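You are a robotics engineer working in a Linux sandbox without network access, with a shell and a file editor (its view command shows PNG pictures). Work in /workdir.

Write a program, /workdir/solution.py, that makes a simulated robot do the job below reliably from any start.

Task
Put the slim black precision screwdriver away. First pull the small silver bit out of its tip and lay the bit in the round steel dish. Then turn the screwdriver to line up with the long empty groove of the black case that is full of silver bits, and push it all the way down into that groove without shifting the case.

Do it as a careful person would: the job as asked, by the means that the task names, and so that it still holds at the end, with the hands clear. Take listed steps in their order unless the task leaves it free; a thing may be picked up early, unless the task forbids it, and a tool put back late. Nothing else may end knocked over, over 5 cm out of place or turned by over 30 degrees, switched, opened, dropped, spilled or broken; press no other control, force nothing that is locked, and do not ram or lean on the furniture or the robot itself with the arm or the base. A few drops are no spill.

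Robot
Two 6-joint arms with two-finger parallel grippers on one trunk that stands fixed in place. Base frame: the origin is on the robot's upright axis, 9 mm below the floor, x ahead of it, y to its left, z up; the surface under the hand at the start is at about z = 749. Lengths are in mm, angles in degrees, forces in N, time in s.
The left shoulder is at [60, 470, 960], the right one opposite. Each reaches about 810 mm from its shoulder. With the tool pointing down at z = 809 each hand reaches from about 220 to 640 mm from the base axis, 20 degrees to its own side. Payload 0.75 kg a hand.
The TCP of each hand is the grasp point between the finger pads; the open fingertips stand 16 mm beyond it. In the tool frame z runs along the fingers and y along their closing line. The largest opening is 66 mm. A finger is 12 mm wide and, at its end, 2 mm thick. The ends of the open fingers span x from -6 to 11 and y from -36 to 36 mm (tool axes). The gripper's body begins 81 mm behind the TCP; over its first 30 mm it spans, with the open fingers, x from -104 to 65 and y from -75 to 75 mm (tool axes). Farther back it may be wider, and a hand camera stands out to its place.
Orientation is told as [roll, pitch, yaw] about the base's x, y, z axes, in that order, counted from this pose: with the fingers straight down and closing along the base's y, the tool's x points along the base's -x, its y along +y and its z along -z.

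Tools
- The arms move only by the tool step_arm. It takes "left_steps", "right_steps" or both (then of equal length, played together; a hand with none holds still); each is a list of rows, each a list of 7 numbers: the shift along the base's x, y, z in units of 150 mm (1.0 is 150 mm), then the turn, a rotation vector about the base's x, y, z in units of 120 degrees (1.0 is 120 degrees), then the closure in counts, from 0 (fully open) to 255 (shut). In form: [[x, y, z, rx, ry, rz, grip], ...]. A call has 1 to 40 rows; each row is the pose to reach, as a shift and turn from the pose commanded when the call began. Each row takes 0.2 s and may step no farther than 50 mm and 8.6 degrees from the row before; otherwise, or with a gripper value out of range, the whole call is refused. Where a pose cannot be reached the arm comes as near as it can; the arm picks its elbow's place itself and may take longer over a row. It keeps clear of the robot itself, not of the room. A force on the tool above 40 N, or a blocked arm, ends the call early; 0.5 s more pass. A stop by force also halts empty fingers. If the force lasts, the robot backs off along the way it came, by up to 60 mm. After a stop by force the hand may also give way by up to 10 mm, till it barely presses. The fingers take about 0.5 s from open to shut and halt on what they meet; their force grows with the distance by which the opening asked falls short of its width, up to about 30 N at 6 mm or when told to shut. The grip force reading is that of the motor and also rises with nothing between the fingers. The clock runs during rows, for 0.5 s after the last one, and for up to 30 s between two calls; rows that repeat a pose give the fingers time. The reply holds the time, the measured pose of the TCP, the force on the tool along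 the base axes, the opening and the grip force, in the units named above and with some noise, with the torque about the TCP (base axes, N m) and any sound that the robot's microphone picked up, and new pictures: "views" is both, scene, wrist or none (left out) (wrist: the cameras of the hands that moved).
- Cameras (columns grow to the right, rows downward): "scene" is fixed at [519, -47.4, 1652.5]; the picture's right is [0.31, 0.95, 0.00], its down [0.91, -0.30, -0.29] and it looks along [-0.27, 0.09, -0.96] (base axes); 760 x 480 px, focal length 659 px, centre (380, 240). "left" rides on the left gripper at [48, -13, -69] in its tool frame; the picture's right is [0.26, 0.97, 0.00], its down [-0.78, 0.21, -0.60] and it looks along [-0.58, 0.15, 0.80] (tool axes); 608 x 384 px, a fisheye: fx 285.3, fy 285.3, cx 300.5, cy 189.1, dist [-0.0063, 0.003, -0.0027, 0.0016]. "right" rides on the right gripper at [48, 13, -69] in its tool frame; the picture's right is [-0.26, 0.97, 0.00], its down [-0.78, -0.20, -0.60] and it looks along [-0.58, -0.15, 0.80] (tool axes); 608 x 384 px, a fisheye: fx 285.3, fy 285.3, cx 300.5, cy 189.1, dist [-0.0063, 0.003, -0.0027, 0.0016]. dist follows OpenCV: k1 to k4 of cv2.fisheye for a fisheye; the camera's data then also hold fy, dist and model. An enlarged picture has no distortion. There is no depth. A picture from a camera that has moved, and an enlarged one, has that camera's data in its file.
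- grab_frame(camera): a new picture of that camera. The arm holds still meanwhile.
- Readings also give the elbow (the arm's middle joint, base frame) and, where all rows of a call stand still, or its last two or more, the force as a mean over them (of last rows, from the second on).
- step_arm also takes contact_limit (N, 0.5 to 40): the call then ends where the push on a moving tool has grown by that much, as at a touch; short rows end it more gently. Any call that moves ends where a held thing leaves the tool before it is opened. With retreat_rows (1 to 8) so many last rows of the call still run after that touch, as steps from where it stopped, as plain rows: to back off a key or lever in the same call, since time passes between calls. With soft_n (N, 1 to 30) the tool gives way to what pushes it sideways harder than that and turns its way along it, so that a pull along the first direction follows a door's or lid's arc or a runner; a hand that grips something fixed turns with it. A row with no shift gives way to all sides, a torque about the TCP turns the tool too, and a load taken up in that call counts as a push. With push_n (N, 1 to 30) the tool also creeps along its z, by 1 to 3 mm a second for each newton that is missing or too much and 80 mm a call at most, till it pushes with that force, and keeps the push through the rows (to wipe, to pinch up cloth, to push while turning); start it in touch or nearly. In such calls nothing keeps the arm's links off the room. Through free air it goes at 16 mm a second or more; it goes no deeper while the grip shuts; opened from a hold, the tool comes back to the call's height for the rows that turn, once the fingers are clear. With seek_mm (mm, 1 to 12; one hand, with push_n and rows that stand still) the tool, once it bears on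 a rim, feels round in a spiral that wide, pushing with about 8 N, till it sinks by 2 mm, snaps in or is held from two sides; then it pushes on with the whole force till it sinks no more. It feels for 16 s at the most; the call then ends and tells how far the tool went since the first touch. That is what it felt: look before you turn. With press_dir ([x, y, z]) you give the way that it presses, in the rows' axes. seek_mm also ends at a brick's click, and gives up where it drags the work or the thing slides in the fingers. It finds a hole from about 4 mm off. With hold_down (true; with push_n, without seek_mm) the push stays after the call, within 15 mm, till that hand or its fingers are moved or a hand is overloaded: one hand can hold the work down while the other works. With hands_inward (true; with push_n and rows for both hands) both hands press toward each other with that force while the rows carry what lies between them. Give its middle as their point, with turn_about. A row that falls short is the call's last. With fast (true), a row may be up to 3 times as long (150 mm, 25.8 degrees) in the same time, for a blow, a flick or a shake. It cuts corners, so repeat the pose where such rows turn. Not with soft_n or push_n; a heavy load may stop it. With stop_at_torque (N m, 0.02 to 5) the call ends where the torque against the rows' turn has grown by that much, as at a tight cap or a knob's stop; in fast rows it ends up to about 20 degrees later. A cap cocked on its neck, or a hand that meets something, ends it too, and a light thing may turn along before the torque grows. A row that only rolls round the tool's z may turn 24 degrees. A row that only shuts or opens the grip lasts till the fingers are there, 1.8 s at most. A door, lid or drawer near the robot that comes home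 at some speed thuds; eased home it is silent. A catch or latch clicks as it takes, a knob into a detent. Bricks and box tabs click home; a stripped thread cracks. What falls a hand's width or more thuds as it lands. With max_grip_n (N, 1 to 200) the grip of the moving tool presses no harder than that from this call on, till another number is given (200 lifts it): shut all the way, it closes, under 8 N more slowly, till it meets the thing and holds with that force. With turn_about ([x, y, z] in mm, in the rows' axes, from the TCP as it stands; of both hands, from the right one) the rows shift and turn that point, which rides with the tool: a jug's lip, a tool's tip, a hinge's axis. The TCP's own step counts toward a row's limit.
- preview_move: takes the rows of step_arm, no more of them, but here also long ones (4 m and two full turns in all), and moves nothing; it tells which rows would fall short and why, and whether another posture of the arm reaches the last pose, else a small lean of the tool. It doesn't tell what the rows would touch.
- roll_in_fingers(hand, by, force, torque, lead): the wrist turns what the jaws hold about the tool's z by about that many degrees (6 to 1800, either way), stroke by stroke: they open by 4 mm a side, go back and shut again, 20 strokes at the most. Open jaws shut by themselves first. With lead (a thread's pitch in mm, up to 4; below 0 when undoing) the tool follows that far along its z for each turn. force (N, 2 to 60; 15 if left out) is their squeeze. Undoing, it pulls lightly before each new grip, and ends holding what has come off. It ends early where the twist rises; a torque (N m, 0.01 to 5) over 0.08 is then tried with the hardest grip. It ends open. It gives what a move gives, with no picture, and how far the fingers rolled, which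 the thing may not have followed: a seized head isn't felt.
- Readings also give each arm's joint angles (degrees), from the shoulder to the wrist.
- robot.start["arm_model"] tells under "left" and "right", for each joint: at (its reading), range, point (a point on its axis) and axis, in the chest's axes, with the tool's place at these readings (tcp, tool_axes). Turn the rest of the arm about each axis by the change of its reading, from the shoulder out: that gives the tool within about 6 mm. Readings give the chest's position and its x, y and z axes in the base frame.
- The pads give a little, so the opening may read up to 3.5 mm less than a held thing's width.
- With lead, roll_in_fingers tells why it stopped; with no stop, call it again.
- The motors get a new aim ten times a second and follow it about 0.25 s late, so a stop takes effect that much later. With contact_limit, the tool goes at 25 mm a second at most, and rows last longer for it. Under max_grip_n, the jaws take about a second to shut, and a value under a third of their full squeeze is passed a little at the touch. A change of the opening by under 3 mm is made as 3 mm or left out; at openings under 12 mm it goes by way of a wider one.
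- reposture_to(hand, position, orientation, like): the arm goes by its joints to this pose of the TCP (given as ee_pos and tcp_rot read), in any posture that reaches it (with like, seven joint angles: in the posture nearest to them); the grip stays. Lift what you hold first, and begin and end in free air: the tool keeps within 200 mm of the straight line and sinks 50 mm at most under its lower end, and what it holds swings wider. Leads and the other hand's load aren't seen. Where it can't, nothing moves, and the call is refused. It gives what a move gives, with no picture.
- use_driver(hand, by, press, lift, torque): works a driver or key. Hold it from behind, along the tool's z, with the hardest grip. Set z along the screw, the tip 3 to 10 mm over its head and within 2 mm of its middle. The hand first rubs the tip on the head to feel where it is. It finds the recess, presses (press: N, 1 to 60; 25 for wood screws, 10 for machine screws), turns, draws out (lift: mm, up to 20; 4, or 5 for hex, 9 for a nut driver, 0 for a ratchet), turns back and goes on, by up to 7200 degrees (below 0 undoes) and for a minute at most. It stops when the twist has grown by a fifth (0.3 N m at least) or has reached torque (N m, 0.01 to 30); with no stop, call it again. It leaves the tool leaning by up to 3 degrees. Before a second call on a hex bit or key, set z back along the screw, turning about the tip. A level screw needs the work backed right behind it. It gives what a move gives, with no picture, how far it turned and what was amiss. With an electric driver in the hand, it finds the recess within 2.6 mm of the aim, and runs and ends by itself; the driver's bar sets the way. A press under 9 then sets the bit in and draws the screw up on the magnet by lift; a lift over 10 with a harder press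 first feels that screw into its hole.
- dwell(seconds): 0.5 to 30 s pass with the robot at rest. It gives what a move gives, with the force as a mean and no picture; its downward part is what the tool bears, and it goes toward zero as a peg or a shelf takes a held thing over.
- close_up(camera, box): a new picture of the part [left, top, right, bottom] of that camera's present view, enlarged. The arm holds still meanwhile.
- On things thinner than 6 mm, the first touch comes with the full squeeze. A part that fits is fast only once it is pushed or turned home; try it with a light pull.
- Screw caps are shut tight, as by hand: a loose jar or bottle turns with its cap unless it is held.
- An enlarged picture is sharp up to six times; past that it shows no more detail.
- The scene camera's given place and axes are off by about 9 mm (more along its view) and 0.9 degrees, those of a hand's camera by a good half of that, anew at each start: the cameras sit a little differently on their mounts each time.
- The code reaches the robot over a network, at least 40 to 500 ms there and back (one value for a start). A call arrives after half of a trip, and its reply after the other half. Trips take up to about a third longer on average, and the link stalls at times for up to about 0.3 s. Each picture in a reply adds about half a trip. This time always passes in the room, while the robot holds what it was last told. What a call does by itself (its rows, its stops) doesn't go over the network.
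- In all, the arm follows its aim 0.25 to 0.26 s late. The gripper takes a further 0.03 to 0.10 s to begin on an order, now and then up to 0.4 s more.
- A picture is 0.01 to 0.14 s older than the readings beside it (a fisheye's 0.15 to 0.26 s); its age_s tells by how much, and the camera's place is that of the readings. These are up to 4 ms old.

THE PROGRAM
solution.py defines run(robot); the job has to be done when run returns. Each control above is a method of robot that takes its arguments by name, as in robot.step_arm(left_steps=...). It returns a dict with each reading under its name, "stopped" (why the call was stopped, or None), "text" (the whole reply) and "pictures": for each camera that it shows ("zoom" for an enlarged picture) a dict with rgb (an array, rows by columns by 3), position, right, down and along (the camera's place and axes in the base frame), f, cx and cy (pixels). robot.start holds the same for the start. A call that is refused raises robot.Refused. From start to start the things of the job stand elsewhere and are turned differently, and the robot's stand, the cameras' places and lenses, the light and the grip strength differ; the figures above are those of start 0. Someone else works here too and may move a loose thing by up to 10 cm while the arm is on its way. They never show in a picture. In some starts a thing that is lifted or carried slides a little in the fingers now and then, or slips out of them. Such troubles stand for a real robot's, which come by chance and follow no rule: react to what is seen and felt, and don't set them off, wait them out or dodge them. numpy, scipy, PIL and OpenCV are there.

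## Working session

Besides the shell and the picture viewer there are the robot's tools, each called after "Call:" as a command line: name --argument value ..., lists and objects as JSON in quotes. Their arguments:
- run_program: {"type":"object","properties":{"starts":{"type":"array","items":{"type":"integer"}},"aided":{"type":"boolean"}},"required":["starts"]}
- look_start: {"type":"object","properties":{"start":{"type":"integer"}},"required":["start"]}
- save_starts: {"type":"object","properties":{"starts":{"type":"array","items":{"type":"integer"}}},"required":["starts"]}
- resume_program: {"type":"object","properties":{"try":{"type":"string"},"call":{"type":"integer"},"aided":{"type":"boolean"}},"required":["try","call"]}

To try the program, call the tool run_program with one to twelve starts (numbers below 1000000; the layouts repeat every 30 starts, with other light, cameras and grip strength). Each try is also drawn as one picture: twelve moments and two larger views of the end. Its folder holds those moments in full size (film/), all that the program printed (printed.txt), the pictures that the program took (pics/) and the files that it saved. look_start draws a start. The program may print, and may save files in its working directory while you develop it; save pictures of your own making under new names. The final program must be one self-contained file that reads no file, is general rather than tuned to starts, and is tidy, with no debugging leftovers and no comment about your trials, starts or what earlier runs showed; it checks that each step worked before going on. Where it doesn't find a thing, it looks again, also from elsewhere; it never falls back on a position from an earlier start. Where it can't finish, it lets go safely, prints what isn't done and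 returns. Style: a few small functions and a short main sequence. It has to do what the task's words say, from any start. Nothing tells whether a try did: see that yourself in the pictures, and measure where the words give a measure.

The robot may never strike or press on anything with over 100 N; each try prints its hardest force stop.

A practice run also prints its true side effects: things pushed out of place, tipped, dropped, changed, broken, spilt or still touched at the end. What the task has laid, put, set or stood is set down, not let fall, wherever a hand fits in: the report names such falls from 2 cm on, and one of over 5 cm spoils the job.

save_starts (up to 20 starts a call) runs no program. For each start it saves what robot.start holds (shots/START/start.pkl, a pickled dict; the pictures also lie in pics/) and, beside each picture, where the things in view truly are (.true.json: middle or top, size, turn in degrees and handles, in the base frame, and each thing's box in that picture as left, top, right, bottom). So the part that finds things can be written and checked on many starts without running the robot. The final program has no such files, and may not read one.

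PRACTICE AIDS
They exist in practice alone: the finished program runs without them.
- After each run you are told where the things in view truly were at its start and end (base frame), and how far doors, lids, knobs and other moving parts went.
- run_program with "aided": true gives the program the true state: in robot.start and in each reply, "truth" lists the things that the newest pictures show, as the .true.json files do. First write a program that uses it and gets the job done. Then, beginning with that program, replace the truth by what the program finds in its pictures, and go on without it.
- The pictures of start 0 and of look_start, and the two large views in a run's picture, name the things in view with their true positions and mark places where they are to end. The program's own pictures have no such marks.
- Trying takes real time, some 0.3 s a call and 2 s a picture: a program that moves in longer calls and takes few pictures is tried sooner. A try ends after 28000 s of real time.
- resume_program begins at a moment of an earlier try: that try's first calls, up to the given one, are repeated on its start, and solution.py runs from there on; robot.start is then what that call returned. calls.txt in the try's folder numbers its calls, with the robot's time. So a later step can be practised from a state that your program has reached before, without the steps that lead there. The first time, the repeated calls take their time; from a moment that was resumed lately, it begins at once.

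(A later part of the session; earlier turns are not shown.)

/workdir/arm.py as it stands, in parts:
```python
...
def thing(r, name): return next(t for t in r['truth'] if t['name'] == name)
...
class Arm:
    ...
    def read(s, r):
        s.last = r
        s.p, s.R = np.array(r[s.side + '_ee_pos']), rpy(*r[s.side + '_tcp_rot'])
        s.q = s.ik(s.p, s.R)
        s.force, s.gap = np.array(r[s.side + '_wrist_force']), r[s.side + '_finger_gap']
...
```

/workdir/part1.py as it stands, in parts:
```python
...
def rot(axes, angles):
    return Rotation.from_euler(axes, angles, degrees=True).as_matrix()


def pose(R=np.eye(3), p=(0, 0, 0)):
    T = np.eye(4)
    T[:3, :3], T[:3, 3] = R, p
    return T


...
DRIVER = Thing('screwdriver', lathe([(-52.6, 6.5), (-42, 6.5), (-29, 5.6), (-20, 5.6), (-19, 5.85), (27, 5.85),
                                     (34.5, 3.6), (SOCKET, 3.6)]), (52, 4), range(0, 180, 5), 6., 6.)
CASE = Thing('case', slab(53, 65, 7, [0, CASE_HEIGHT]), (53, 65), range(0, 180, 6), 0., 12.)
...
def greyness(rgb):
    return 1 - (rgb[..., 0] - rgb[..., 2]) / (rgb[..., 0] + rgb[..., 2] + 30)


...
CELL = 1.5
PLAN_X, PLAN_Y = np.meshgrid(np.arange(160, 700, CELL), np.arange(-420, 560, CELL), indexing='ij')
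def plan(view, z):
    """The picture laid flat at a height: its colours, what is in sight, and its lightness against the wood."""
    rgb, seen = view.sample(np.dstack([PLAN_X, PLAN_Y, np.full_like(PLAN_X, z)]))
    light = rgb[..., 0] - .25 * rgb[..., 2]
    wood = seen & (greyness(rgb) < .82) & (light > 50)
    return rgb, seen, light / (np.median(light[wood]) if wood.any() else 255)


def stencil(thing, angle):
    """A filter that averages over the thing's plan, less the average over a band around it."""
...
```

```bash
cd /workdir && ls && cat part1.py && cat t1.py
```

```text
an1.py
an2.py
an3.py
arm.py
base.py
e1.py
e2.py
e3.py
e4.py
e5.py
kin.py
m1.py
m2.pkl
m2.py
m3.py
mont.py
p1.py
part1.py
pics
runs
see.py
shots
show.py
solution.py
start0
summ.py
t1.py
v
"""Puts the precision screwdriver away: its bit into the steel dish, itself into the case's groove.

The right hand holds the screwdriver and the left hand takes the bit. The joints' readings are some
millimetres and degrees off, so each hand finds its own fingertips and its target in its own camera
and closes the gap between them. Lengths are in mm, angles in degrees, poses are 4 x 4 matrices.
"""
from collections import namedtuple

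import cv2
import numpy as np
from numpy.linalg import inv, norm
from scipy.ndimage import gaussian_filter1d, map_coordinates
from scipy.spatial.transform import Rotation


class Trouble(Exception):
    """A step did not work."""


# ---------------------------------------------------------------- geometry

UP = np.array([0., 0., 1.])
DOWN = np.diag([-1., 1., -1.])      # tool axes with the fingers straight down


def rot(axes, angles):
    return Rotation.from_euler(axes, angles, degrees=True).as_matrix()


def pose(R=np.eye(3), p=(0, 0, 0)):
    T = np.eye(4)
    T[:3, :3], T[:3, 3] = R, p
    return T


def shift(x=0., y=0., z=0.):
    return pose(p=(x, y, z))


def moved(T, by):
    return shift(*by) @ T


def apply(T, points):
    return np.asarray(points, float) @ T[:3, :3].T + T[:3, 3]


def turned(vector):
    return Rotation.from_rotvec(vector, degrees=True).as_matrix()


def turn_between(A, B):
    return Rotation.from_matrix(B[:3, :3] @ A[:3, :3].T).as_rotvec(degrees=True)


def heading(T):
    return np.degrees(np.arctan2(T[1, 0], T[0, 0]))


def upright(T):
    """The same place and x axis, rolled so that y is level."""
    slope = -np.degrees(np.arcsin(T[2, 0]))
    return pose(rot('ZY', [heading(T), slope]), T[:3, 3])


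def pitched(angle):
    """Tool axes pointing down and, by this angle, away from the side of the hand's camera."""
    return pose(rot('y', -angle) @ DOWN)


# ---------------------------------------------------------------- shapes, each a list of convex pieces

def lathe(profile):
    a = np.linspace(0, 2 * np.pi, 20, endpoint=False)
    rings = [np.c_[np.full(20, x), r * np.cos(a), r * np.sin(a)] for x, r in profile]
    return [np.vstack(pair) for pair in zip(rings, rings[1:])]


def slab(half_x, half_y, radius, heights, x=0.):
    a = np.linspace(0, np.pi / 2, 8)
    corner = np.c_[half_x - radius + radius * np.cos(a), half_y - radius + radius * np.sin(a)]
    rim = np.vstack([corner * s for s in ((1, 1), (-1, 1), (-1, -1), (1, -1))]) + (x, 0)
    return [np.vstack([np.c_[rim, np.full(32, z)] for z in heights])]


def fingers(gap, sections):
    """Both fingers, from the middle between their tips; a section is (z, x from, x to, thickness)."""
    return [np.array([(x, side * (gap / 2 + y), z) for z, x0, x1, t in sections
                      for x in (x0, x1) for y in (0, t)]) for side in (-1, 1)]


def placed(T, pieces):
    return [apply(T, piece) for piece in pieces]


FINGER_END = [(0, -5, 5, 1.5), (-30, -8.8, 11.5, 14.2)]
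FINGER_ROOT = [(-28, -18, 12, 20), (-46, -18, 12, 20)]
WHOLE_FINGER = [(0, -5, 5, 1.5), (-70, -16, 23, 40)]

# Screwdriver: x runs along it from its middle to the socket. Case: x runs from the groove to the bits.
SOCKET, BIT_OUT, BIT_LENGTH, DRIVER_RADIUS = 54., 12., 20., 6.
GROOVE_X, CASE_HEIGHT, DISH_HEIGHT, DISH_RADIUS = -35.5, 20., 29., 51.
GROOVE = slab(8.2, 60, 5, [CASE_HEIGHT], GROOVE_X)

Thing = namedtuple('Thing', 'name shape half_size turns origin seen_at')
DRIVER = Thing('screwdriver', lathe([(-52.6, 6.5), (-42, 6.5), (-29, 5.6), (-20, 5.6), (-19, 5.85), (27, 5.85),
                                     (34.5, 3.6), (SOCKET, 3.6)]), (52, 4), range(0, 180, 5), 6., 6.)
CASE = Thing('case', slab(53, 65, 7, [0, CASE_HEIGHT]), (53, 65), range(0, 180, 6), 0., 12.)
DISH = Thing('dish', slab(DISH_RADIUS, DISH_RADIUS, DISH_RADIUS, [DISH_HEIGHT]), (50, 50), [0], 0., 22.)


# ---------------------------------------------------------------- pictures

class View:
    """A picture with its camera. `hidden` marks what the hand itself covers."""

    def __init__(self, picture):
        self.rgb = picture['rgb'].astype(np.float32)
        self.f, self.centre = picture['f'], np.array([picture['cx'], picture['cy']]) - .5
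        axes = np.array([picture['right'], picture['down'], picture['along']]).T
        self.pose = pose(Rotation.from_matrix(axes).as_matrix(), picture['position'])
        self.fisheye = picture.get('model') == 'fisheye'
        self.light = cv2.GaussianBlur(self.rgb[..., 0] - .25 * self.rgb[..., 2], (0, 0), .8)
        self.hidden = np.zeros(self.light.shape, np.uint8)
        if self.fisheye:
            rows, columns = np.indices(self.light.shape)
            self.hidden[np.hypot(columns - self.centre[0], rows - self.centre[1]) > self.f] = 1

    def project(self, points):
        q = apply(inv(self.pose), points)
        if self.fisheye:
            r = norm(q[..., :2], axis=-1, keepdims=True) + 1e-9
            return q[..., :2] / r * np.arctan2(r, q[..., 2:]) * self.f + self.centre
        return q[..., :2] / np.maximum(q[..., 2:], 1) * self.f + self.centre

    def cover(self, pieces, grow=0):
        mask = np.zeros(self.light.shape, np.uint8)
        for piece in pieces:
            corners = np.clip(self.project(piece), -5e3, 5e3).round().astype(np.int32)
            cv2.fillConvexPoly(mask, cv2.convexHull(corners), 1)
        return cv2.dilate(mask, np.ones((2 * grow + 1, 2 * grow + 1), np.uint8))

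    def sample(self, points):
        """The colours at a grid of points, and whether each point is in plain sight."""
        u, v = np.moveaxis(self.project(points).astype(np.float32), -1, 0)
        hidden = cv2.remap(self.hidden, u, v, cv2.INTER_NEAREST, borderValue=1)
        return cv2.remap(self.rgb, u, v, cv2.INTER_LINEAR), hidden == 0


def outline(view, T, pieces, hidden):
    """Visible points on a shape's outline, in its own frame, with their outward normals in the picture."""
    points, normals = [], []
    for piece in pieces:
        uv = view.project(apply(T, piece))
        depth = apply(inv(view.pose) @ T, piece)[:, 2]
        a = cv2.convexHull(uv.astype(np.float32), returnPoints=False)[:, 0]
        b = np.roll(a, -1)
        lengths = norm(uv[b] - uv[a], axis=1) + 1e-9
        ends = np.cumsum(lengths)
        at = np.arange(2, ends[-1], max(4, ends[-1] / 800))
        k = np.searchsorted(ends, at)
        a, b, t = a[k], b[k], 1 - (ends[k] - at) / lengths[k]
        t = t * depth[a] / (t * depth[a] + (1 - t) * depth[b])
        points.append(piece[a] + t[:, None] * (piece[b] - piece[a]))
        normals.append((uv[b] - uv[a])[:, ::-1] * (1, -1) / lengths[k, None])
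    points, normals = np.vstack(points), np.vstack(normals)
    u, v = (view.project(apply(T, points)) + 2.5 * normals).round().astype(int).T
    keep = (u > 4) & (v > 4) & (u < hidden.shape[1] - 5) & (v < hidden.shape[0] - 5)
    keep[keep] = (hidden | view.cover(placed(T, pieces)))[v[keep], u[keep]] == 0
    return points[keep], normals[keep]


def find_edges(image, uv, normals, reach):
    """For each point the clearest step from dark to light along its normal, and that step's contrast."""
    steps = np.arange(-reach - 3, reach + 3.01, .5)
    at = uv[:, None] + steps[:, None] * normals[:, None]
    lines = map_coordinates(image, [at[..., 1], at[..., 0]], order=1, mode='nearest')
    rise = 2 * gaussian_filter1d(lines, 1.5, order=1, mode='nearest')
    level = np.maximum(np.roll(lines, 5, axis=1), 0) + 15
    score = rise / np.sqrt(level) * np.exp(-.5 * (steps / (1.2 * reach)) ** 2)
    rows, k = np.arange(len(uv)), score[:, 6:-6].argmax(1) + 6
    k += rise[rows[:, None], k[:, None] + np.arange(-2, 3)].argmax(1) - 2
    before, peak, after = (rise[rows, k + i] for i in (-1, 0, 1))
    fine = np.clip((after - before) / (2 * np.maximum(2 * peak - before - after, 1e-6)), -1, 1)
    return uv + (steps[k] + .5 * fine)[:, None] * normals, peak / level[rows, k]


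def fit(view, guess, parts, doubt, reach):
    """Moves a pose till the outlines of its parts lie on the picture's edges.

    A part is (pieces, image, least contrast, own pieces that hide it). `doubt` is how far the guess
    may be off along and about its axes, `reach` how far in the picture. Returns the pose and, for
    each part, the share of its outline that lies on an edge.
    """
    def at(x):
        return guess @ pose(turned(x[3:]), x[:3])

    def misses(x):
        return ((view.project(apply(at(x), points)) - edges) * normals).sum(1)

    x, stiffness = np.zeros(6), np.diag(1 / np.square(doubt))
    for reach in [*np.geomspace(max(reach, 4), 4, 2 + int(reach > 10) * 4), 3, 3]:
        found = []
        for number, (pieces, image, least, blockers) in enumerate(parts):
            points, normals = outline(view, at(x), pieces, view.hidden | view.cover(placed(at(x), blockers), 2))
            if len(points) < 15:
                return guess, np.zeros(len(parts))
            edges, contrast = find_edges(image, view.project(apply(at(x), points)), normals, round(reach))
            found.append((points, normals, edges, contrast > least, np.full(len(points), number)))
        points, normals, edges, clear, part = map(np.concatenate, zip(*found))
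        for _ in range(5):
            miss = misses(x)
            slopes = np.array([(misses(x + .01 * step) - miss) / .01 for step in np.eye(6)])
            scale = max(.8, reach / 4)
            weights = clear / (1 + (miss / scale) ** 2) / (2.5 * scale) ** 2
            x -= np.linalg.solve(slopes * weights @ slopes.T + stiffness, slopes @ (weights * miss) + stiffness @ x)
    good = clear & (abs(misses(x)) < 1.6)
    return at(x), np.array([good[part == number].mean() for number in range(len(parts))])


def without_glints(view, T, size):
    """The picture's lightness without bright specks smaller than `size` mm at the pose's distance."""
    pixels = int(np.clip(size * view.f / norm(T[:3, 3] - view.pose[:3, 3]), 2, 14)) | 1
    return cv2.morphologyEx(view.light, cv2.MORPH_OPEN, np.ones((pixels, pixels), np.uint8))


def greyness(rgb):
    return 1 - (rgb[..., 0] - rgb[..., 2]) / (rgb[..., 0] + rgb[..., 2] + 30)


def fit_thing(view, thing, guess, doubt, reach):
    """The thing's pose in a close picture and how well it fits there, from 0 to 1."""
    if thing is DRIVER:
        T, shares = fit(view, guess, [(thing.shape, without_glints(view, guess, 1.5), .04, [])], doubt, reach)
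        return upright(T), shares[0]
    if thing is DISH:
        colour = cv2.GaussianBlur(200 * (1 - greyness(view.rgb)), (0, 0), 1.5)
        T, shares = fit(view, guess, [(thing.shape, colour, .02, [])], doubt, reach)
        return T, shares[0]
    box = (thing.shape, without_glints(view, guess, 5), .04, [])
    groove = (GROOVE, cv2.GaussianBlur(view.rgb.mean(2), (0, 0), 1.2), .012, [])
    T = fit(view, guess, [box], np.minimum(doubt, (99, 99, 99, 1, 1, 99)), reach)[0]
    T, shares = fit(view, T, [box, groove], doubt, 6)
    return T, shares.prod() ** .5


# ---------------------------------------------------------------- the table from above

CELL = 1.5
PLAN_X, PLAN_Y = np.meshgrid(np.arange(160, 700, CELL), np.arange(-420, 560, CELL), indexing='ij')


def plan(view, z):
    """The picture laid flat at a height: its colours, what is in sight, and its lightness against the wood."""
    rgb, seen = view.sample(np.dstack([PLAN_X, PLAN_Y, np.full_like(PLAN_X, z)]))
    light = rgb[..., 0] - .25 * rgb[..., 2]
    wood = seen & (greyness(rgb) < .82) & (light > 50)
    return rgb, seen, light / (np.median(light[wood]) if wood.any() else 255)


def stencil(thing, angle):
    """A filter that averages over the thing's plan, less the average over a band around it."""
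    n = int((norm(thing.half_size) + 20) / CELL)
    x, y = np.tensordot(rot('z', -angle)[:2, :2], CELL * np.mgrid[-n:n + 1, -n:n + 1], 1)
    out = np.maximum(abs(x) - thing.half_size[0], abs(y) - thing.half_size[1])
    if thing is DISH:
        out = np.hypot(x, y) - thing.half_size[0] + 2
    inside, band = out < (0 if thing is DRIVER else -6), (out > 7) & (out < 16)
    return (inside / inside.sum() - band / band.sum()).astype(np.float32)


def candidates(view, thing, table, count=3):
    """Rough poses where the picture looks most like the thing, the likeliest first."""
    rgb, seen, light = plan(view, table + thing.seen_at)
    if thing is DISH:
        wood = np.median(greyness(rgb)[seen & (light > .7)]) if (seen & (light > .7)).any() else .5
        like = np.clip((greyness(rgb) - wood) / (.93 - wood), 0, 1) * np.clip(light * 4 - .6, 0, 1)
    else:
        like = np.clip((.62 - light) / .3, 0, 1)
    like = np.where(seen, like, .4).astype(np.float32)
    scores = np.array([cv2.filter2D(like, -1, stencil(thing, angle)) for angle in thing.turns])
    best, found = scores.max(0) * seen, []
    while len(found) < count and best.max() > .35:
        i, j = np.unravel_index(best.argmax(), best.shape)
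        place = (PLAN_X[i, j], PLAN_Y[i, j], table + thing.origin)
        found.append((best[i, j], pose(rot('z', thing.turns[scores[:, i, j].argmax()]), place)))
        best[np.hypot(PLAN_X - place[0], PLAN_Y - place[1]) < 60] = 0
    return found
from part1 import *
import pickle,json,time
for s in range(40):
    d=pickle.load(open(f'shots/{s}/start.pkl','rb')); v=View(d['pictures']['scene'])
    T={t['name']:t for c in ('scene','left','right') for t in json.load(open(f'shots/{s}/pics/000_{c}.true.json'))['things']}
    g=T['bit case groove']; C=np.array(g['top'])+35.5*rot('z',g['yaw']-180)[:,0]
    o=[];t0=time.time()
    for th,c in ((DRIVER,T['precision screwdriver']['centre']),(CASE,C),(DISH,T['steel parts dish']['centre'])):
        o.append(' '.join('%.2f(%d)'%(sc,norm(P[:2,3]-c[:2])) for sc,P in candidates(v,th,740)))
    print(s,' | '.join(o), '' if s else time.time()-t0)
```

```bash
cd /workdir && cat arm.py && cat e5.py && cat show.py && cat mont.py && ls runs runs/007_start1 && nproc
```

```text
import pickle
import numpy as np, cv2
from scipy.spatial.transform import Rotation as Rot
np.set_printoptions(precision=2, suppress=True, linewidth=160)
LOG = []
def save(): pickle.dump(LOG, open('log.pkl', 'wb'))
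def thing(r, name): return next(t for t in r['truth'] if t['name'] == name)
DOWN = np.diag([-1., 1., -1.])
def rot(axis, deg): return Rot.from_euler(axis, deg, degrees=True).as_matrix()
def rpy(r, p, y): return rot('xyz', [r, p, y]) @ DOWN
def to_rpy(R): return Rot.from_matrix(R @ DOWN).as_euler('xyz', degrees=True)
def turn_between(A, B): return Rot.from_matrix(B @ A.T).as_rotvec(degrees=True)
def turned(rv): return Rot.from_rotvec(rv, degrees=True).as_matrix()

class Arm:
    FRICTION = np.array([.15, .9, .38, .1, .15, .14])
    def __init__(s, robot, side):
        s.robot, s.side, s.sign = robot, side, 1 if side == 'right' else -1
        s.shoulder = np.array([60, -470 * s.sign, 960.])
        s.read(robot.start)
        s.cmd, s.bias, s.grip = s.q.copy(), np.zeros(6), 0
        s.play = s.FRICTION.copy(); s.way, s.lag, s.extra = np.zeros((3, 6))
    def fk(s, q):
        B = rot('ZY', [s.sign * q[0], q[1]]); C = B @ rot('y', q[2])
        R = C @ rot('ZYZ', [s.sign * q[3], q[4], s.sign * q[5]])
        return s.shoulder + B @ [60, 0, 300] + 300 * C[:, 2] + 200 * R[:, 2], R
    def ik(s, p, R):
        w = p - 200 * R[:, 2] - s.shoulder
        upper, kink = np.hypot(60, 300), np.arctan2(60, 300)
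        bend = np.arccos(np.clip((w @ w - upper ** 2 - 300 ** 2) / (600 * upper), -1, 1))
        lean = np.arctan2(np.hypot(*w[:2]), w[2]) - np.arctan2(300 * np.sin(bend), upper + 300 * np.cos(bend))
        az = np.arctan2(w[1], w[0])
        a, b, c = Rot.from_matrix(Rot.from_euler('ZY', [az, lean + bend]).as_matrix().T @ R).as_euler('ZYZ')
        return np.degrees([s.sign * az, lean - kink, bend + kink, s.sign * a, b, s.sign * c])
    def read(s, r):
        s.last = r
        s.p, s.R = np.array(r[s.side + '_ee_pos']), rpy(*r[s.side + '_tcp_rot'])
        s.q = s.ik(s.p, s.R)
        s.force, s.gap = np.array(r[s.side + '_wrist_force']), r[s.side + '_finger_gap']
    def send(s, cmds, **kw):
        p0, R0 = s.fk(s.cmd)
        rows = [[*((p - p0) / 150), *(turn_between(R0, R) / 120), s.grip] for p, R in map(s.fk, cmds)]
        before = s.q
        r = s.robot.step_arm(**{s.side + '_steps': rows}, **kw)
        s.read(r); s.cmd = cmds[-1]
        return r
    def move(s, p, R, step=20., tol=0., **kw):
        p = np.array(p, float); rv = turn_between(s.R, R)
        n = max(1, int(np.ceil(max(np.linalg.norm(p - s.p) / step, np.linalg.norm(rv) / 5))))
        at, cmd, way, cmds = s.q.copy(), s.cmd.copy(), np.zeros(6), []
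        for k in np.arange(1, n + 1) / n:
            q = s.ik(s.p + k * (p - s.p), turned(k * rv) @ s.R)
            go = abs(q - at) > np.array([.04, .06, .07, .15, .12, .15])
            way = np.where(go, np.sign(q - at), way)
            cmd = np.where(go, q + s.bias + way * s.play + s.extra * (way == np.sign(s.extra)), cmd); at = np.where(go, q, at)
            cmds.append(cmd)
        cmds.append(cmd)
        q0 = s.q
        while cmds:
            r = s.send(cmds[:38], **kw); cmds = cmds[38:]
        lag = s.cmd - s.q
        moved = (way != 0) & (way * (s.q - q0) > np.array([.04, .07, .07, .1, .1, .1]))
        stuck = (way != 0) & ~moved
        back = moved & (way == -s.way) & (n < 3)
        s.play = np.where(back, np.clip(s.play + .5 * (way * (lag - s.lag) / 2 - s.play), .5 * s.FRICTION, 1.6 * s.FRICTION), s.play)
        s.bias = np.where(moved, lag - way * s.play, s.bias)
        s.extra = np.where(stuck, s.extra * (way == np.sign(s.extra)) + way * (.08 * s.play + .5 * abs(q - s.q)), 0)
        s.way, s.lag = np.where(moved, way, s.way), np.where(moved, lag, s.lag)
        LOG.append(dict(tag='mv', side=s.side, q0=q0, qt=q, q=s.q, cmd=s.cmd, way=way, play=s.play, e=s.p - p))
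        return r
    def goto(s, p, R, tol=.8, tries=6, tag='', **kw):
        H = []
        reach = np.linalg.norm(np.array(p) - 200 * R[:, 2] - s.shoulder)
        if reach > 590: print(tag, 'OUT OF REACH', reach); return
        for k in range(tries):
            r = s.move(p, R, **kw)
            e, a = np.linalg.norm(s.p - p), np.linalg.norm(turn_between(s.R, R)); H.append('%.1f/%.1f' % (e, a))
            if r['stopped'] or (e < tol and a < tol * .6): break
        if tag: print(tag, s.side, np.round(p, 1), to_rpy(R).round(1), round(reach), H, r['stopped'] or '')
        return r
    def hand(s, grip, rows=4, **kw):
        s.grip = grip
        return s.send([s.cmd] * rows, **kw)
    def shot(s, tag, box=None, cam=None):
        cam = cam or s.side
        r = s.robot.grab_frame(camera=cam) if box is None else s.robot.close_up(camera=cam, box=box)
        pic = next(iter(r['pictures'].values()))
        LOG.append(dict(tag=tag, cam=cam, box=box, p=s.p, R=s.R, gap=s.gap, pic=pic, truth=r.get('truth')))
        return r
def run(robot):
    L, R = Arm(robot, 'left'), Arm(robot, 'right')
    rng = np.random.default_rng(0)
    R.goto([300, -330, 950], rpy(0, 0, 0), tries=1)
    for A, c, o in ((L, [400, 60, 850], (0, 40, 90)), (R, [380, -120, 850], (0, -25, 80))):
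        A.goto(c, rpy(*o), tag='big')
        for k in range(14):
            A.goto(np.array(c) + rng.normal(0, 3, 3), rpy(*o), tag='s')
        A.goto([300, -330 * A.sign, 950], rpy(0, 0, 0), tries=1)
    save()
import sys,pickle,cv2,numpy as np
from mont import mont
run=sys.argv[1]; cols=int(sys.argv[2]); sc=float(sys.argv[3]); tags=sys.argv[4:]
L=pickle.load(open(f'runs/{run}/log.pkl','rb'))
S=[e for e in L if 'pic' in e and (not tags or e['tag'] in tags)]
mont([e['pic']['rgb'][...,::-1].copy() for e in S],cols,'v/a.png',sc,[e['tag']+' f=%d'%e['pic']['f'] for e in S])
import sys,cv2,numpy as np
def mont(files,cols,out,scale=1.0,labels=None):
    ims=[cv2.imread(f) if isinstance(f,str) else f for f in files]
    h=max(i.shape[0] for i in ims); w=max(i.shape[1] for i in ims)
    rows=(len(ims)+cols-1)//cols
    M=np.zeros((rows*h,cols*w,3),np.uint8)
    for k,i in enumerate(ims):
        i=i.copy()
        lab=labels[k] if labels else (files[k][-28:] if isinstance(files[k],str) else str(k))
        cv2.putText(i,lab,(4,18),0,0.55,(0,255,0),1)
        M[k//cols*h:k//cols*h+i.shape[0],k%cols*w:k%cols*w+i.shape[1]]=i
    if scale!=1: M=cv2.resize(M,None,fx=scale,fy=scale,interpolation=cv2.INTER_AREA)
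    cv2.imwrite(out,M)
if __name__=='__main__':
    mont(sys.argv[4:],int(sys.argv[2]),sys.argv[1],float(sys.argv[3]))
runs:
003_start0
004_start0
004_start1
005_start0
006_start0
007_start1
007_start2
008_start3

runs/007_start1:
calls.txt
film
film.png
log.pkl
pics
printed.txt
solution.py
2
```

```bash
cd /workdir && python3 mont.py v/a.png 3 0.66 $(for s in 0 1 2 3 4 5 6 7 8 9 10 11; do echo shots/$s/pics/000_scene.png; done) && cat runs/007_start1/solution.py | tail -50 && cat shots/1/pics/000_scene.true.json | head -c 3000
```

```text
        if s.fisheye:
            r = np.hypot(Q[..., 0], Q[..., 1]) + 1e-9
            return Q[..., :2] * (np.arctan2(r, Q[..., 2]) / r * s.f)[..., None] + s.c
        return Q[..., :2] / np.maximum(Q[..., 2:], 1) * s.f + s.c
    def ray(s, uv):
        d = (np.asarray(uv, float) - s.c) / s.f
        if s.fisheye:
            t = np.linalg.norm(d, axis=-1, keepdims=True) + 1e-9; d = d * np.tan(t) / t
        d = np.concatenate([d, np.ones_like(d[..., :1])], -1) @ s.T[:3, :3].T
        return d / np.linalg.norm(d, axis=-1, keepdims=True)
    def on_plane(s, uv, z):
        d = s.ray(uv)
        return s.T[:3, 3] + d * (z - s.T[2, 3]) / d[..., 2:]
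def box_for(A, P, margin=15):
    v = View(A.robot.start['pictures'][A.side])
    mount = inv(frame(rpy(*A.robot.start[A.side + '_tcp_rot']), A.robot.start[A.side + '_ee_pos'])) @ v.T
    v.T = frame(A.R, A.p) @ mount
    uv = v.project(np.array(P)); lo = np.maximum(uv.min(0) - margin, [60, 0]); hi = np.minimum(uv.max(0) + margin, [548, 384])
    return [int(x) for x in (*lo, *hi)]
def run(robot):
    L, R = Arm(robot, 'left'), Arm(robot, 'right')
    rng = np.random.default_rng(0)
    L.goto([300, 330, 950], rpy(0, 0, 0), tries=1); R.goto([300, -330, 950], rpy(0, 0, 0), tries=1)
    r = R.shot('scene', cam='scene'); sv = View(r['pictures']['scene'])
    d = thing(r, 'precision screwdriver'); g = thing(r, 'bit case groove')
    c = np.array(d['centre']); y = d['yaw']; G = np.array(g['top']); gy = g['yaw'] - 90
    u = rot('z', y)[:, 0]; v = rot('z', gy)[:, 0]; Z = np.array([0, 0, 1.]); w = np.cross(v, Z)
    for tag, P, h in (('sd', c + 6 * u, 50), ('sc', G + 35 * w, 70)):
        uv = sv.project(P); R.shot(tag, [int(uv[0] - h), int(uv[1] - h), int(uv[0] + h), int(uv[1] + h)], cam='scene')
    corners = [G + 35 * w + a * 65 * v + b * 53 * w + 10 * Z for a in (-1, 1) for b in (-1, 1)]
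    for A in (L, R):
        A.goto([300, -330 * A.sign, 860], rpy(0, 0, 0), tries=1)
        for gr in (0, 120, 200, 255):
            A.hand(gr, 5); A.shot('f%s%d' % (A.side[0], gr), [150, 60, 450, 240])
        A.hand(0)
        A.goto([300, -330 * A.sign, 950], rpy(0, 0, 0), tries=1)
    for A, poses in ((R, [(0, 0, 78), (0, -20, 78), (0, 20, 78), (15, 0, 60), (0, 0, 30), (0, -15, 0), (20, -10, 0), (0, 10, -30), (0, -10, 100), (0, 0, 78)]),
                     (L, [(0, 35, 90), (0, 45, 70), (0, 30, 110), (0, -30, -70), (0, -30, -50)])):
        for k, o in enumerate(poses):
            Rm = rpy(*o); look = Rm @ [-.58, -.15 * A.sign, .8]; look = Rm @ [-.4, -.1 * A.sign, .9]
            cam = G + 30 * w + 10 * Z - look * 200
            if A is L: cam = cam + [0, 40, 0]
            if A.goto(cam - Rm @ [48, 13 * A.sign, -69], Rm, tries=1):
                A.shot('c%s%d' % (A.side[0], k), box_for(A, corners, 25)); LOG[-1]['q'] = A.q
        A.goto([300, -330 * A.sign, 950], rpy(0, 0, 0), tries=1)
    for k, (dz, o) in enumerate([(45, (0, 25, 90 + y)), (45, (0, 30, 70 + y)), (60, (0, 20, 50 + y))]):
        if L.goto(c + dz * Z + [0, 40, 0], rpy(*o), tries=2):
            L.shot('d%d' % k, box_for(L, [c - 54 * u, c + 68 * u], 35))
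    print([t for t in LOG[-1]['truth'] if 'cross' in t['name']][:2])
    save()
{"time_s": 0.0, "things": [{"name": "precision screwdriver", "centre": [478.0, 7.0, 744.0], "size": [13.0, 13.0, 108.0], "yaw": 3.0, "tilt": 91, "foot_top_z": [736.0, 751.0], "box": [377, 164, 388, 234]}, {"name": "steel parts dish", "centre": [342.0, 250.0, 752.0], "size": [105.0, 103.0, 30.0], "yaw": 93.0, "tilt": 0, "foot_top_z": [737.0, 767.0], "box": [150, 229, 231, 303]}, {"name": "bit case groove", "top": [380.0, -135.0, 744.0], "size": [16.0, 120.0], "yaw": 163.0}, {"name": "nut socket bit", "centre": [385.0, -191.0, 758.0], "size": [4.0, 4.0, 28.0], "yaw": 163.0, "tilt": 15, "foot_top_z": [744.0, 772.0]}, {"name": "nut socket bit", "centre": [399.0, -195.0, 758.0], "size": [4.0, 4.0, 28.0], "yaw": 163.0, "tilt": 16, "foot_top_z": [744.0, 772.0], "box": [525, 254, 534, 261]}, {"name": "thick hex bit", "centre": [388.0, -181.0, 758.0], "size": [4.0, 4.0, 28.0], "yaw": 163.0, "tilt": 15, "foot_top_z": [744.0, 772.0]}, {"name": "nut socket bit", "centre": [413.0, -199.0, 758.0], "size": [4.0, 4.0, 28.0], "yaw": 163.0, "tilt": 16, "foot_top_z": [744.0, 772.0]}, {"name": "thick hex bit", "centre": [402.0, -185.0, 758.0], "size": [4.0, 4.0, 28.0], "yaw": 163.0, "tilt": 15, "foot_top_z": [744.0, 772.0]}, {"name": "thin hex bit", "centre": [391.0, -170.0, 758.0], "size": [4.0, 4.0, 28.0], "yaw": 163.0, "tilt": 14, "foot_top_z": [744.0, 772.0]}, {"name": "thin hex bit", "centre": [405.0, -174.0, 758.0], "size": [4.0, 4.0, 28.0], "yaw": 163.0, "tilt": 14, "foot_top_z": [744.0, 773.0]}, {"name": "nut socket bit", "centre": [427.0, -204.0, 758.0], "size": [4.0, 4.0, 28.0], "yaw": 163.0, "tilt": 16, "foot_top_z": [744.0, 772.0]}, {"name": "flat-tip bit", "centre": [394.0, -160.0, 758.0], "size": [4.0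, 4.0, 28.0], "yaw": 163.0, "tilt": 14, "foot_top_z": [744.0, 773.0]}, {"name": "thick hex bit", "centre": [416.0, -189.0, 758.0], "size": [4.0, 4.0, 28.0], "yaw": 163.0, "tilt": 14, "foot_top_z": [744.0, 772.0]}, {"name": "nut socket bit", "centre": [401.0, -139.0, 758.0], "size": [4.0, 4.0, 28.0], "yaw": 163.0, "tilt": 16, "foot_top_z": [744.0, 772.0]}, {"name": "pointed bit", "centre": [398.0, -149.0, 758.0], "size": [4.0, 4.0, 28.0], "yaw": 163.0, "tilt": 15, "foot_top_z": [744.0, 772.0]}, {"name": "nut socket bit", "centre": [415.0, -143.0, 758.0], "size": [4.0, 4.0, 28.0], "yaw": 163.0, "tilt": 16, "foot_top_z": [744.0, 772.0]}]}
```

View /workdir/v/a.png

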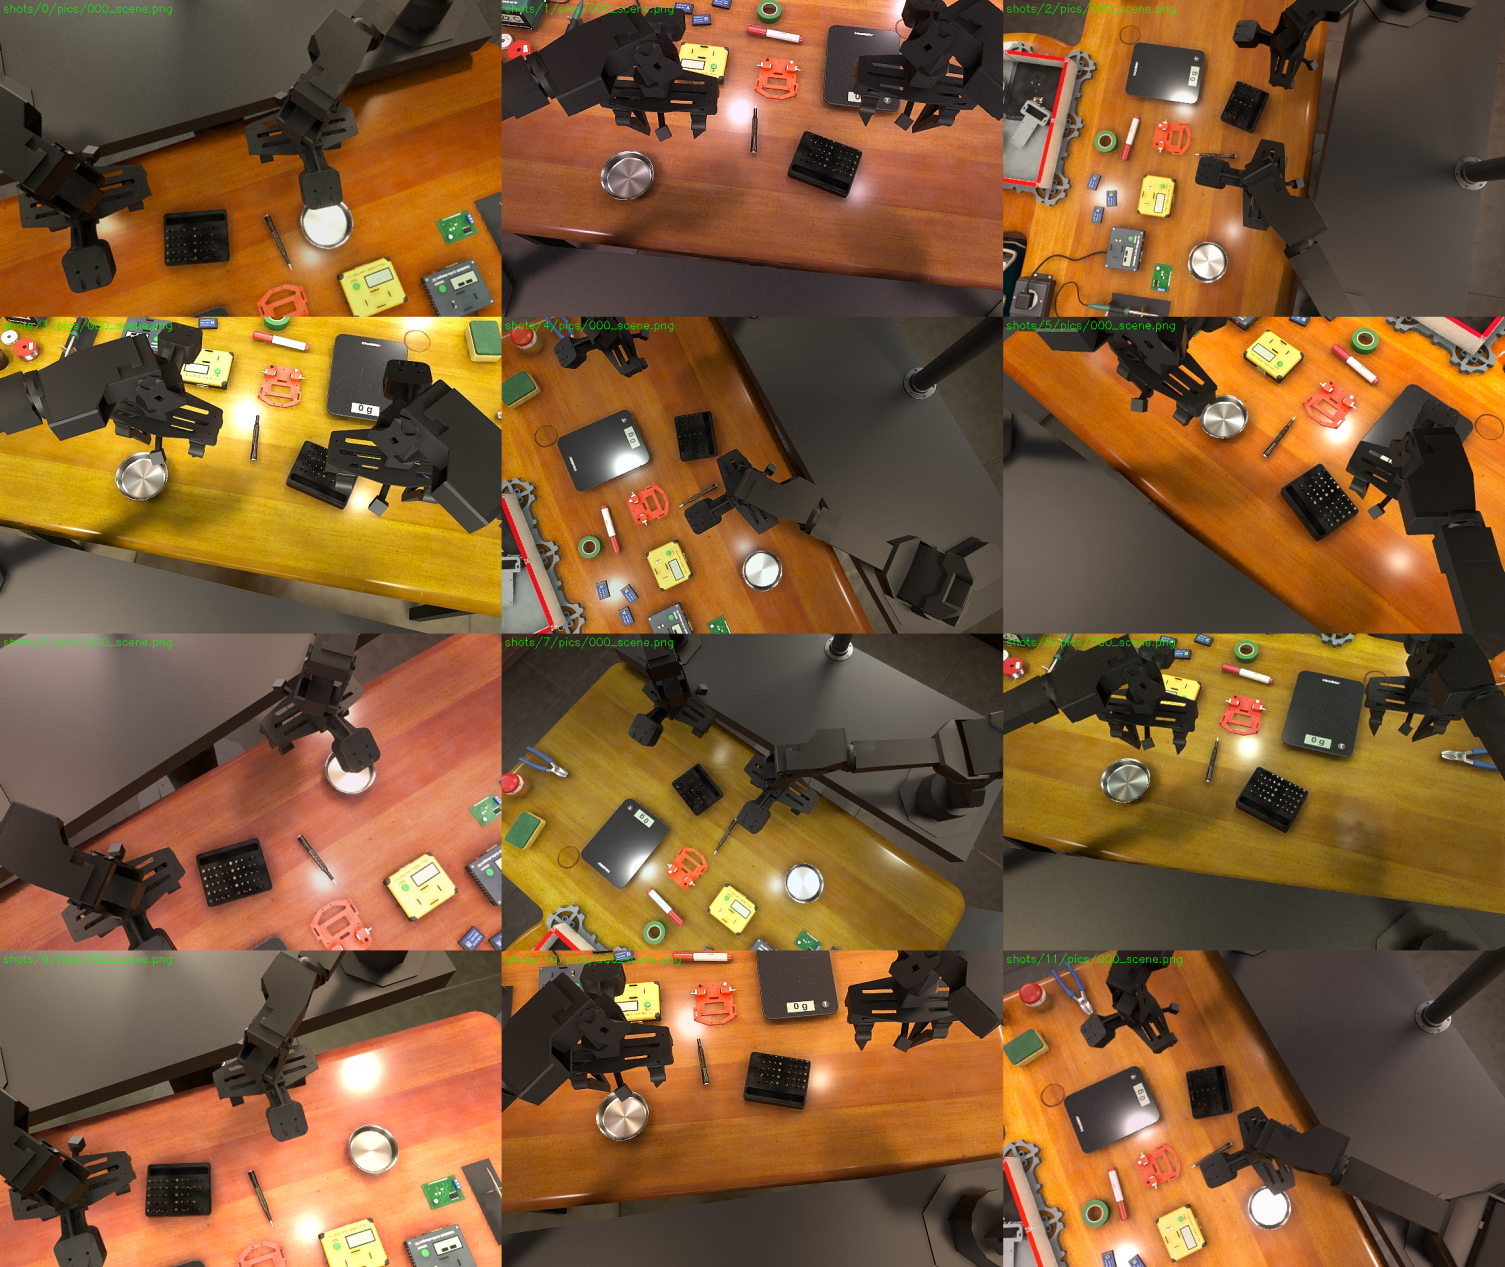

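```bash
cd /workdir && python3 - <<'EOF'
import re
s=open('part1.py').read()
i=s.index('def stencil(')
s=s[:i]+'''def average(image, angle, region):
    """The picture's mean over a region around each cell; `region` tests x and y in axes turned by the angle."""
    n = int(95 / CELL)
    inside = region(*np.tensordot(rot('z', -angle)[:2, :2], CELL * np.mgrid[-n:n + 1, -n:n + 1], 1))
    return cv2.filter2D(image.astype(np.float32), -1, (inside / inside.sum()).astype(np.float32))


def likeness(view, thing, table):
    """For each turn and each cell of the plan, how much the picture looks like the thing there."""
    rgb, seen, light = plan(view, table + thing.seen_at)
    if thing is DRIVER:
        around = cv2.morphologyEx(cv2.GaussianBlur(light, (0, 0), 1), cv2.MORPH_CLOSE, np.ones((15, 15), np.uint8))
        like = np.clip((1 - light / np.maximum(around, .4)) * 1.6, 0, 1) * (around > .45) * seen
        busy = np.maximum(like, light < .45) * seen
        return [average(like, a, lambda x, y: (abs(x) < 50) & (abs(y) < 4))
                - 1.5 * average(busy, a, lambda x, y: (abs(x) < 55) & (abs(abs(y) - 15) < 4))
                - .3 * average(busy, a, lambda x, y: (abs(abs(x) - 78) < 8) & (abs(y) < 6)) for a in range(0, 180, 5)]
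    if thing is CASE:
        like = np.where(seen, np.clip((.62 - light) / .3, 0, 1), .4)
        return [average(like, a, lambda x, y: np.maximum(abs(x) - 53, abs(y) - 65) < -6)
                - average(like, a, lambda x, y: abs(np.maximum(abs(x) - 53, abs(y) - 65) - 12) < 5)
                for a in range(0, 180, 5)]
    lit = seen & (light > .7)
    wood = np.median(greyness(rgb)[lit]) if lit.any() else .5
    like = np.where(seen, np.clip((greyness(rgb) - wood) / (.93 - wood), 0, 1) * np.clip(light * 4 - .6, 0, 1), .4)
    return [average(like, 0, lambda x, y: np.hypot(x, y) < 42)
            - average(like, 0, lambda x, y: abs(np.hypot(x, y) - 60) < 5)]


def candidates(view, thing, table, count=3):
    """Rough poses where the picture looks most like the thing, the likeliest first."""
    scores = np.array(likeness(view, thing, table))
    best, found = scores.max(0), []
    while len(found) < count and best.max() > .3:
        i, j = np.unravel_index(best.argmax(), best.shape)
        place = (PLAN_X[i, j], PLAN_Y[i, j], table + thing.origin)
        found.append((best[i, j], pose(rot('z', 5 * scores[:, i, j].argmax()), place)))
        best[np.hypot(PLAN_X - place[0], PLAN_Y - place[1]) < 60] = 0
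    return found
'''
open('part1.py','w').write(s)
EOF
python3 t1.py
```

```text
0 0.79(9) 0.41(154) 0.35(170) | 1.00(15) 0.73(216) 0.60(618) | 0.63(10) 0.60(295) 0.47(151) 2.3413023948669434
1 0.80(12) 0.50(532) 0.32(309) | 0.98(20) 0.61(601) 0.53(330) | 0.92(9) 0.53(266) 0.51(265) 
2 0.41(205) 0.40(161) 0.39(227) | 0.99(1) 0.68(199) 0.63(651) | 0.87(13) 0.49(229) 0.42(693) 
3 0.80(4) 0.49(526) 0.41(162) | 0.77(11) 0.69(603) 0.62(306) | 0.91(2) 0.58(285) 0.51(434) 
4 0.77(549) 0.63(497) 0.49(49) | 0.97(44) 0.63(202) 0.58(312) | 0.75(295) 0.74(36) 0.43(650) 
5 0.88(4) 0.64(179) 0.52(167) | 0.97(8) 0.65(555) 0.60(610) | 0.88(4) 0.46(192) 0.42(460) 
6 0.68(6) 0.42(198) | 0.97(16) 0.79(267) 0.64(377) | 0.62(12) 0.48(227) 0.48(258) 
7 0.61(464) 0.59(511) 0.58(8) | 0.99(0) 0.61(286) 0.60(184) | 0.68(5) 0.47(235) 0.45(215) 
8 0.78(6) 0.45(242) 0.32(216) | 0.96(5) 0.66(530) 0.62(631) | 0.93(6) 0.58(233) 0.48(412) 
9 0.84(8) 0.37(298) 0.37(242) | 0.99(11) 0.62(271) 0.57(250) | 0.86(9) 0.75(233) 0.54(177) 
10 0.82(19) 0.38(226) 0.32(153) | 0.98(16) 0.82(298) 0.64(322) | 0.78(20) 0.52(486) 0.42(253) 
11 0.65(507) 0.53(447) 0.49(241) | 1.00(14) 0.69(345) 0.59(301) | 0.56(17) 0.49(659) 0.46(227) 
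12 0.87(20) 0.46(286) 0.45(238) | 1.00(23) 0.67(217) 0.65(262) | 0.90(23) 0.45(117) 0.44(372) 
13 0.75(18) 0.47(255) 0.45(242) | 1.00(18) 0.70(261) 0.64(274) | 0.81(20) 0.47(518) 0.40(320) 
14 0.52(22) 0.39(224) 0.38(325) | 1.00(3) 0.69(307) 0.65(265) | 0.79(3) 0.52(335) 0.38(599) 
15 0.80(22) 0.50(245) 0.38(259) | 1.00(24) 0.56(256) 0.51(237) | 0.82(22) 0.62(625) 0.55(433) 
16 0.70(601) 0.65(308) 0.65(36) | 0.98(34) 0.54(485) 0.50(599) | 0.88(33) 0.71(262) 0.38(774) 
17 0.74(4) 0.72(562) 0.68(495) | 0.99(5) 0.86(291) 0.64(230) | 0.72(10) 0.58(301) 0.51(139) 
18 0.82(2) 0.81(341) 0.66(444) | 0.99(6) 0.52(300) 0.44(308) | 0.95(1) 0.62(378) 0.60(505) 
19 0.87(16) 0.61(177) 0.59(409) | 0.65(520) 0.64(224) 0.60(26) | 0.83(15) 0.57(436) 0.48(315) 
20 0.88(5) 0.71(337) 0.57(193) | 0.83(8) 0.58(279) 0.53(80) | 0.82(4) 0.65(255) 0.57(146) 
21 0.86(12) 0.55(258) 0.44(219) | 0.93(4) 0.66(291) 0.64(328) | 0.49(374) 0.41(507) 0.37(289) 
22 0.84(21) 0.44(309) 0.41(213) | 0.97(22) 0.66(689) 0.61(632) | 0.81(22) 0.53(551) 0.47(529) 
23 0.42(254) 0.40(241) 0.38(13) | 1.00(15) 0.63(218) 0.62(641) | 0.65(14) 0.52(137) 0.52(463) 
24 0.69(8) 0.41(238) 0.38(174) | 0.99(8) 0.79(245) 0.67(276) | 0.72(3) 0.55(363) 0.46(304) 
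25 0.87(8) 0.50(263) 0.39(348) | 1.00(6) 0.62(301) 0.61(271) | 0.85(10) 0.51(165) 0.47(197) 
26 0.68(18) 0.51(249) 0.41(322) | 1.00(19) 0.60(275) 0.57(210) | 0.70(19) 0.51(220) 0.46(662) 
27 0.85(15) 0.63(188) 0.34(265) | 0.98(16) 0.63(292) 0.63(652) | 0.84(12) 0.49(209) 0.46(522) 
28 0.92(26) 0.43(279) 0.38(185) | 1.00(18) 0.66(650) 0.63(254) | 0.89(26) 0.60(141) 0.54(341) 
29 0.61(30) 0.43(389) 0.41(237) | 0.99(36) 0.74(184) 0.63(252) | 0.57(26) 0.46(452) 0.44(334) 
30 0.62(12) 0.44(171) 0.39(161) | 0.85(12) 0.57(80) 0.55(370) | 0.83(16) 0.72(143) 0.70(370) 
31 0.81(10) 0.72(446) 0.52(282) | 1.00(12) 0.83(294) 0.60(265) | 0.76(4) 0.47(380) 0.45(213) 
32 0.70(22) 0.46(159) 0.39(323) | 0.90(23) 0.64(307) 0.62(242) | 0.80(18) 0.64(212) 0.48(738) 
33 0.83(4) 0.52(194) 0.40(176) | 0.99(10) 0.79(483) 0.60(142) | 0.85(6) 0.68(352) 0.59(410) 
34 0.84(22) 0.31(241) | 0.98(18) 0.66(676) 0.66(339) | 0.85(25) 0.60(626) 0.60(250) 
35 0.77(4) 0.47(161) 0.46(331) | 0.90(9) 0.65(336) 0.61(423) | 0.68(10) 0.52(299) 0.49(192) 
36 0.63(10) 0.51(279) 0.40(267) | 1.00(11) 0.62(237) 0.57(257) | 0.89(9) 0.45(141) 0.42(216) 
37 0.72(6) 0.48(263) 0.38(244) | 1.00(10) 0.59(237) 0.58(274) | 0.78(5) 0.49(508) 0.43(190) 
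38 0.85(30) 0.54(213) 0.51(230) | 0.98(29) 0.64(218) 0.62(223) | 0.84(31) 0.52(508) 0.47(285) 
39 0.83(19) 0.35(303) 0.32(261) | 0.99(16) 0.80(298) 0.57(271) | 0.91(20) 0.69(233) 0.49(211) 
```

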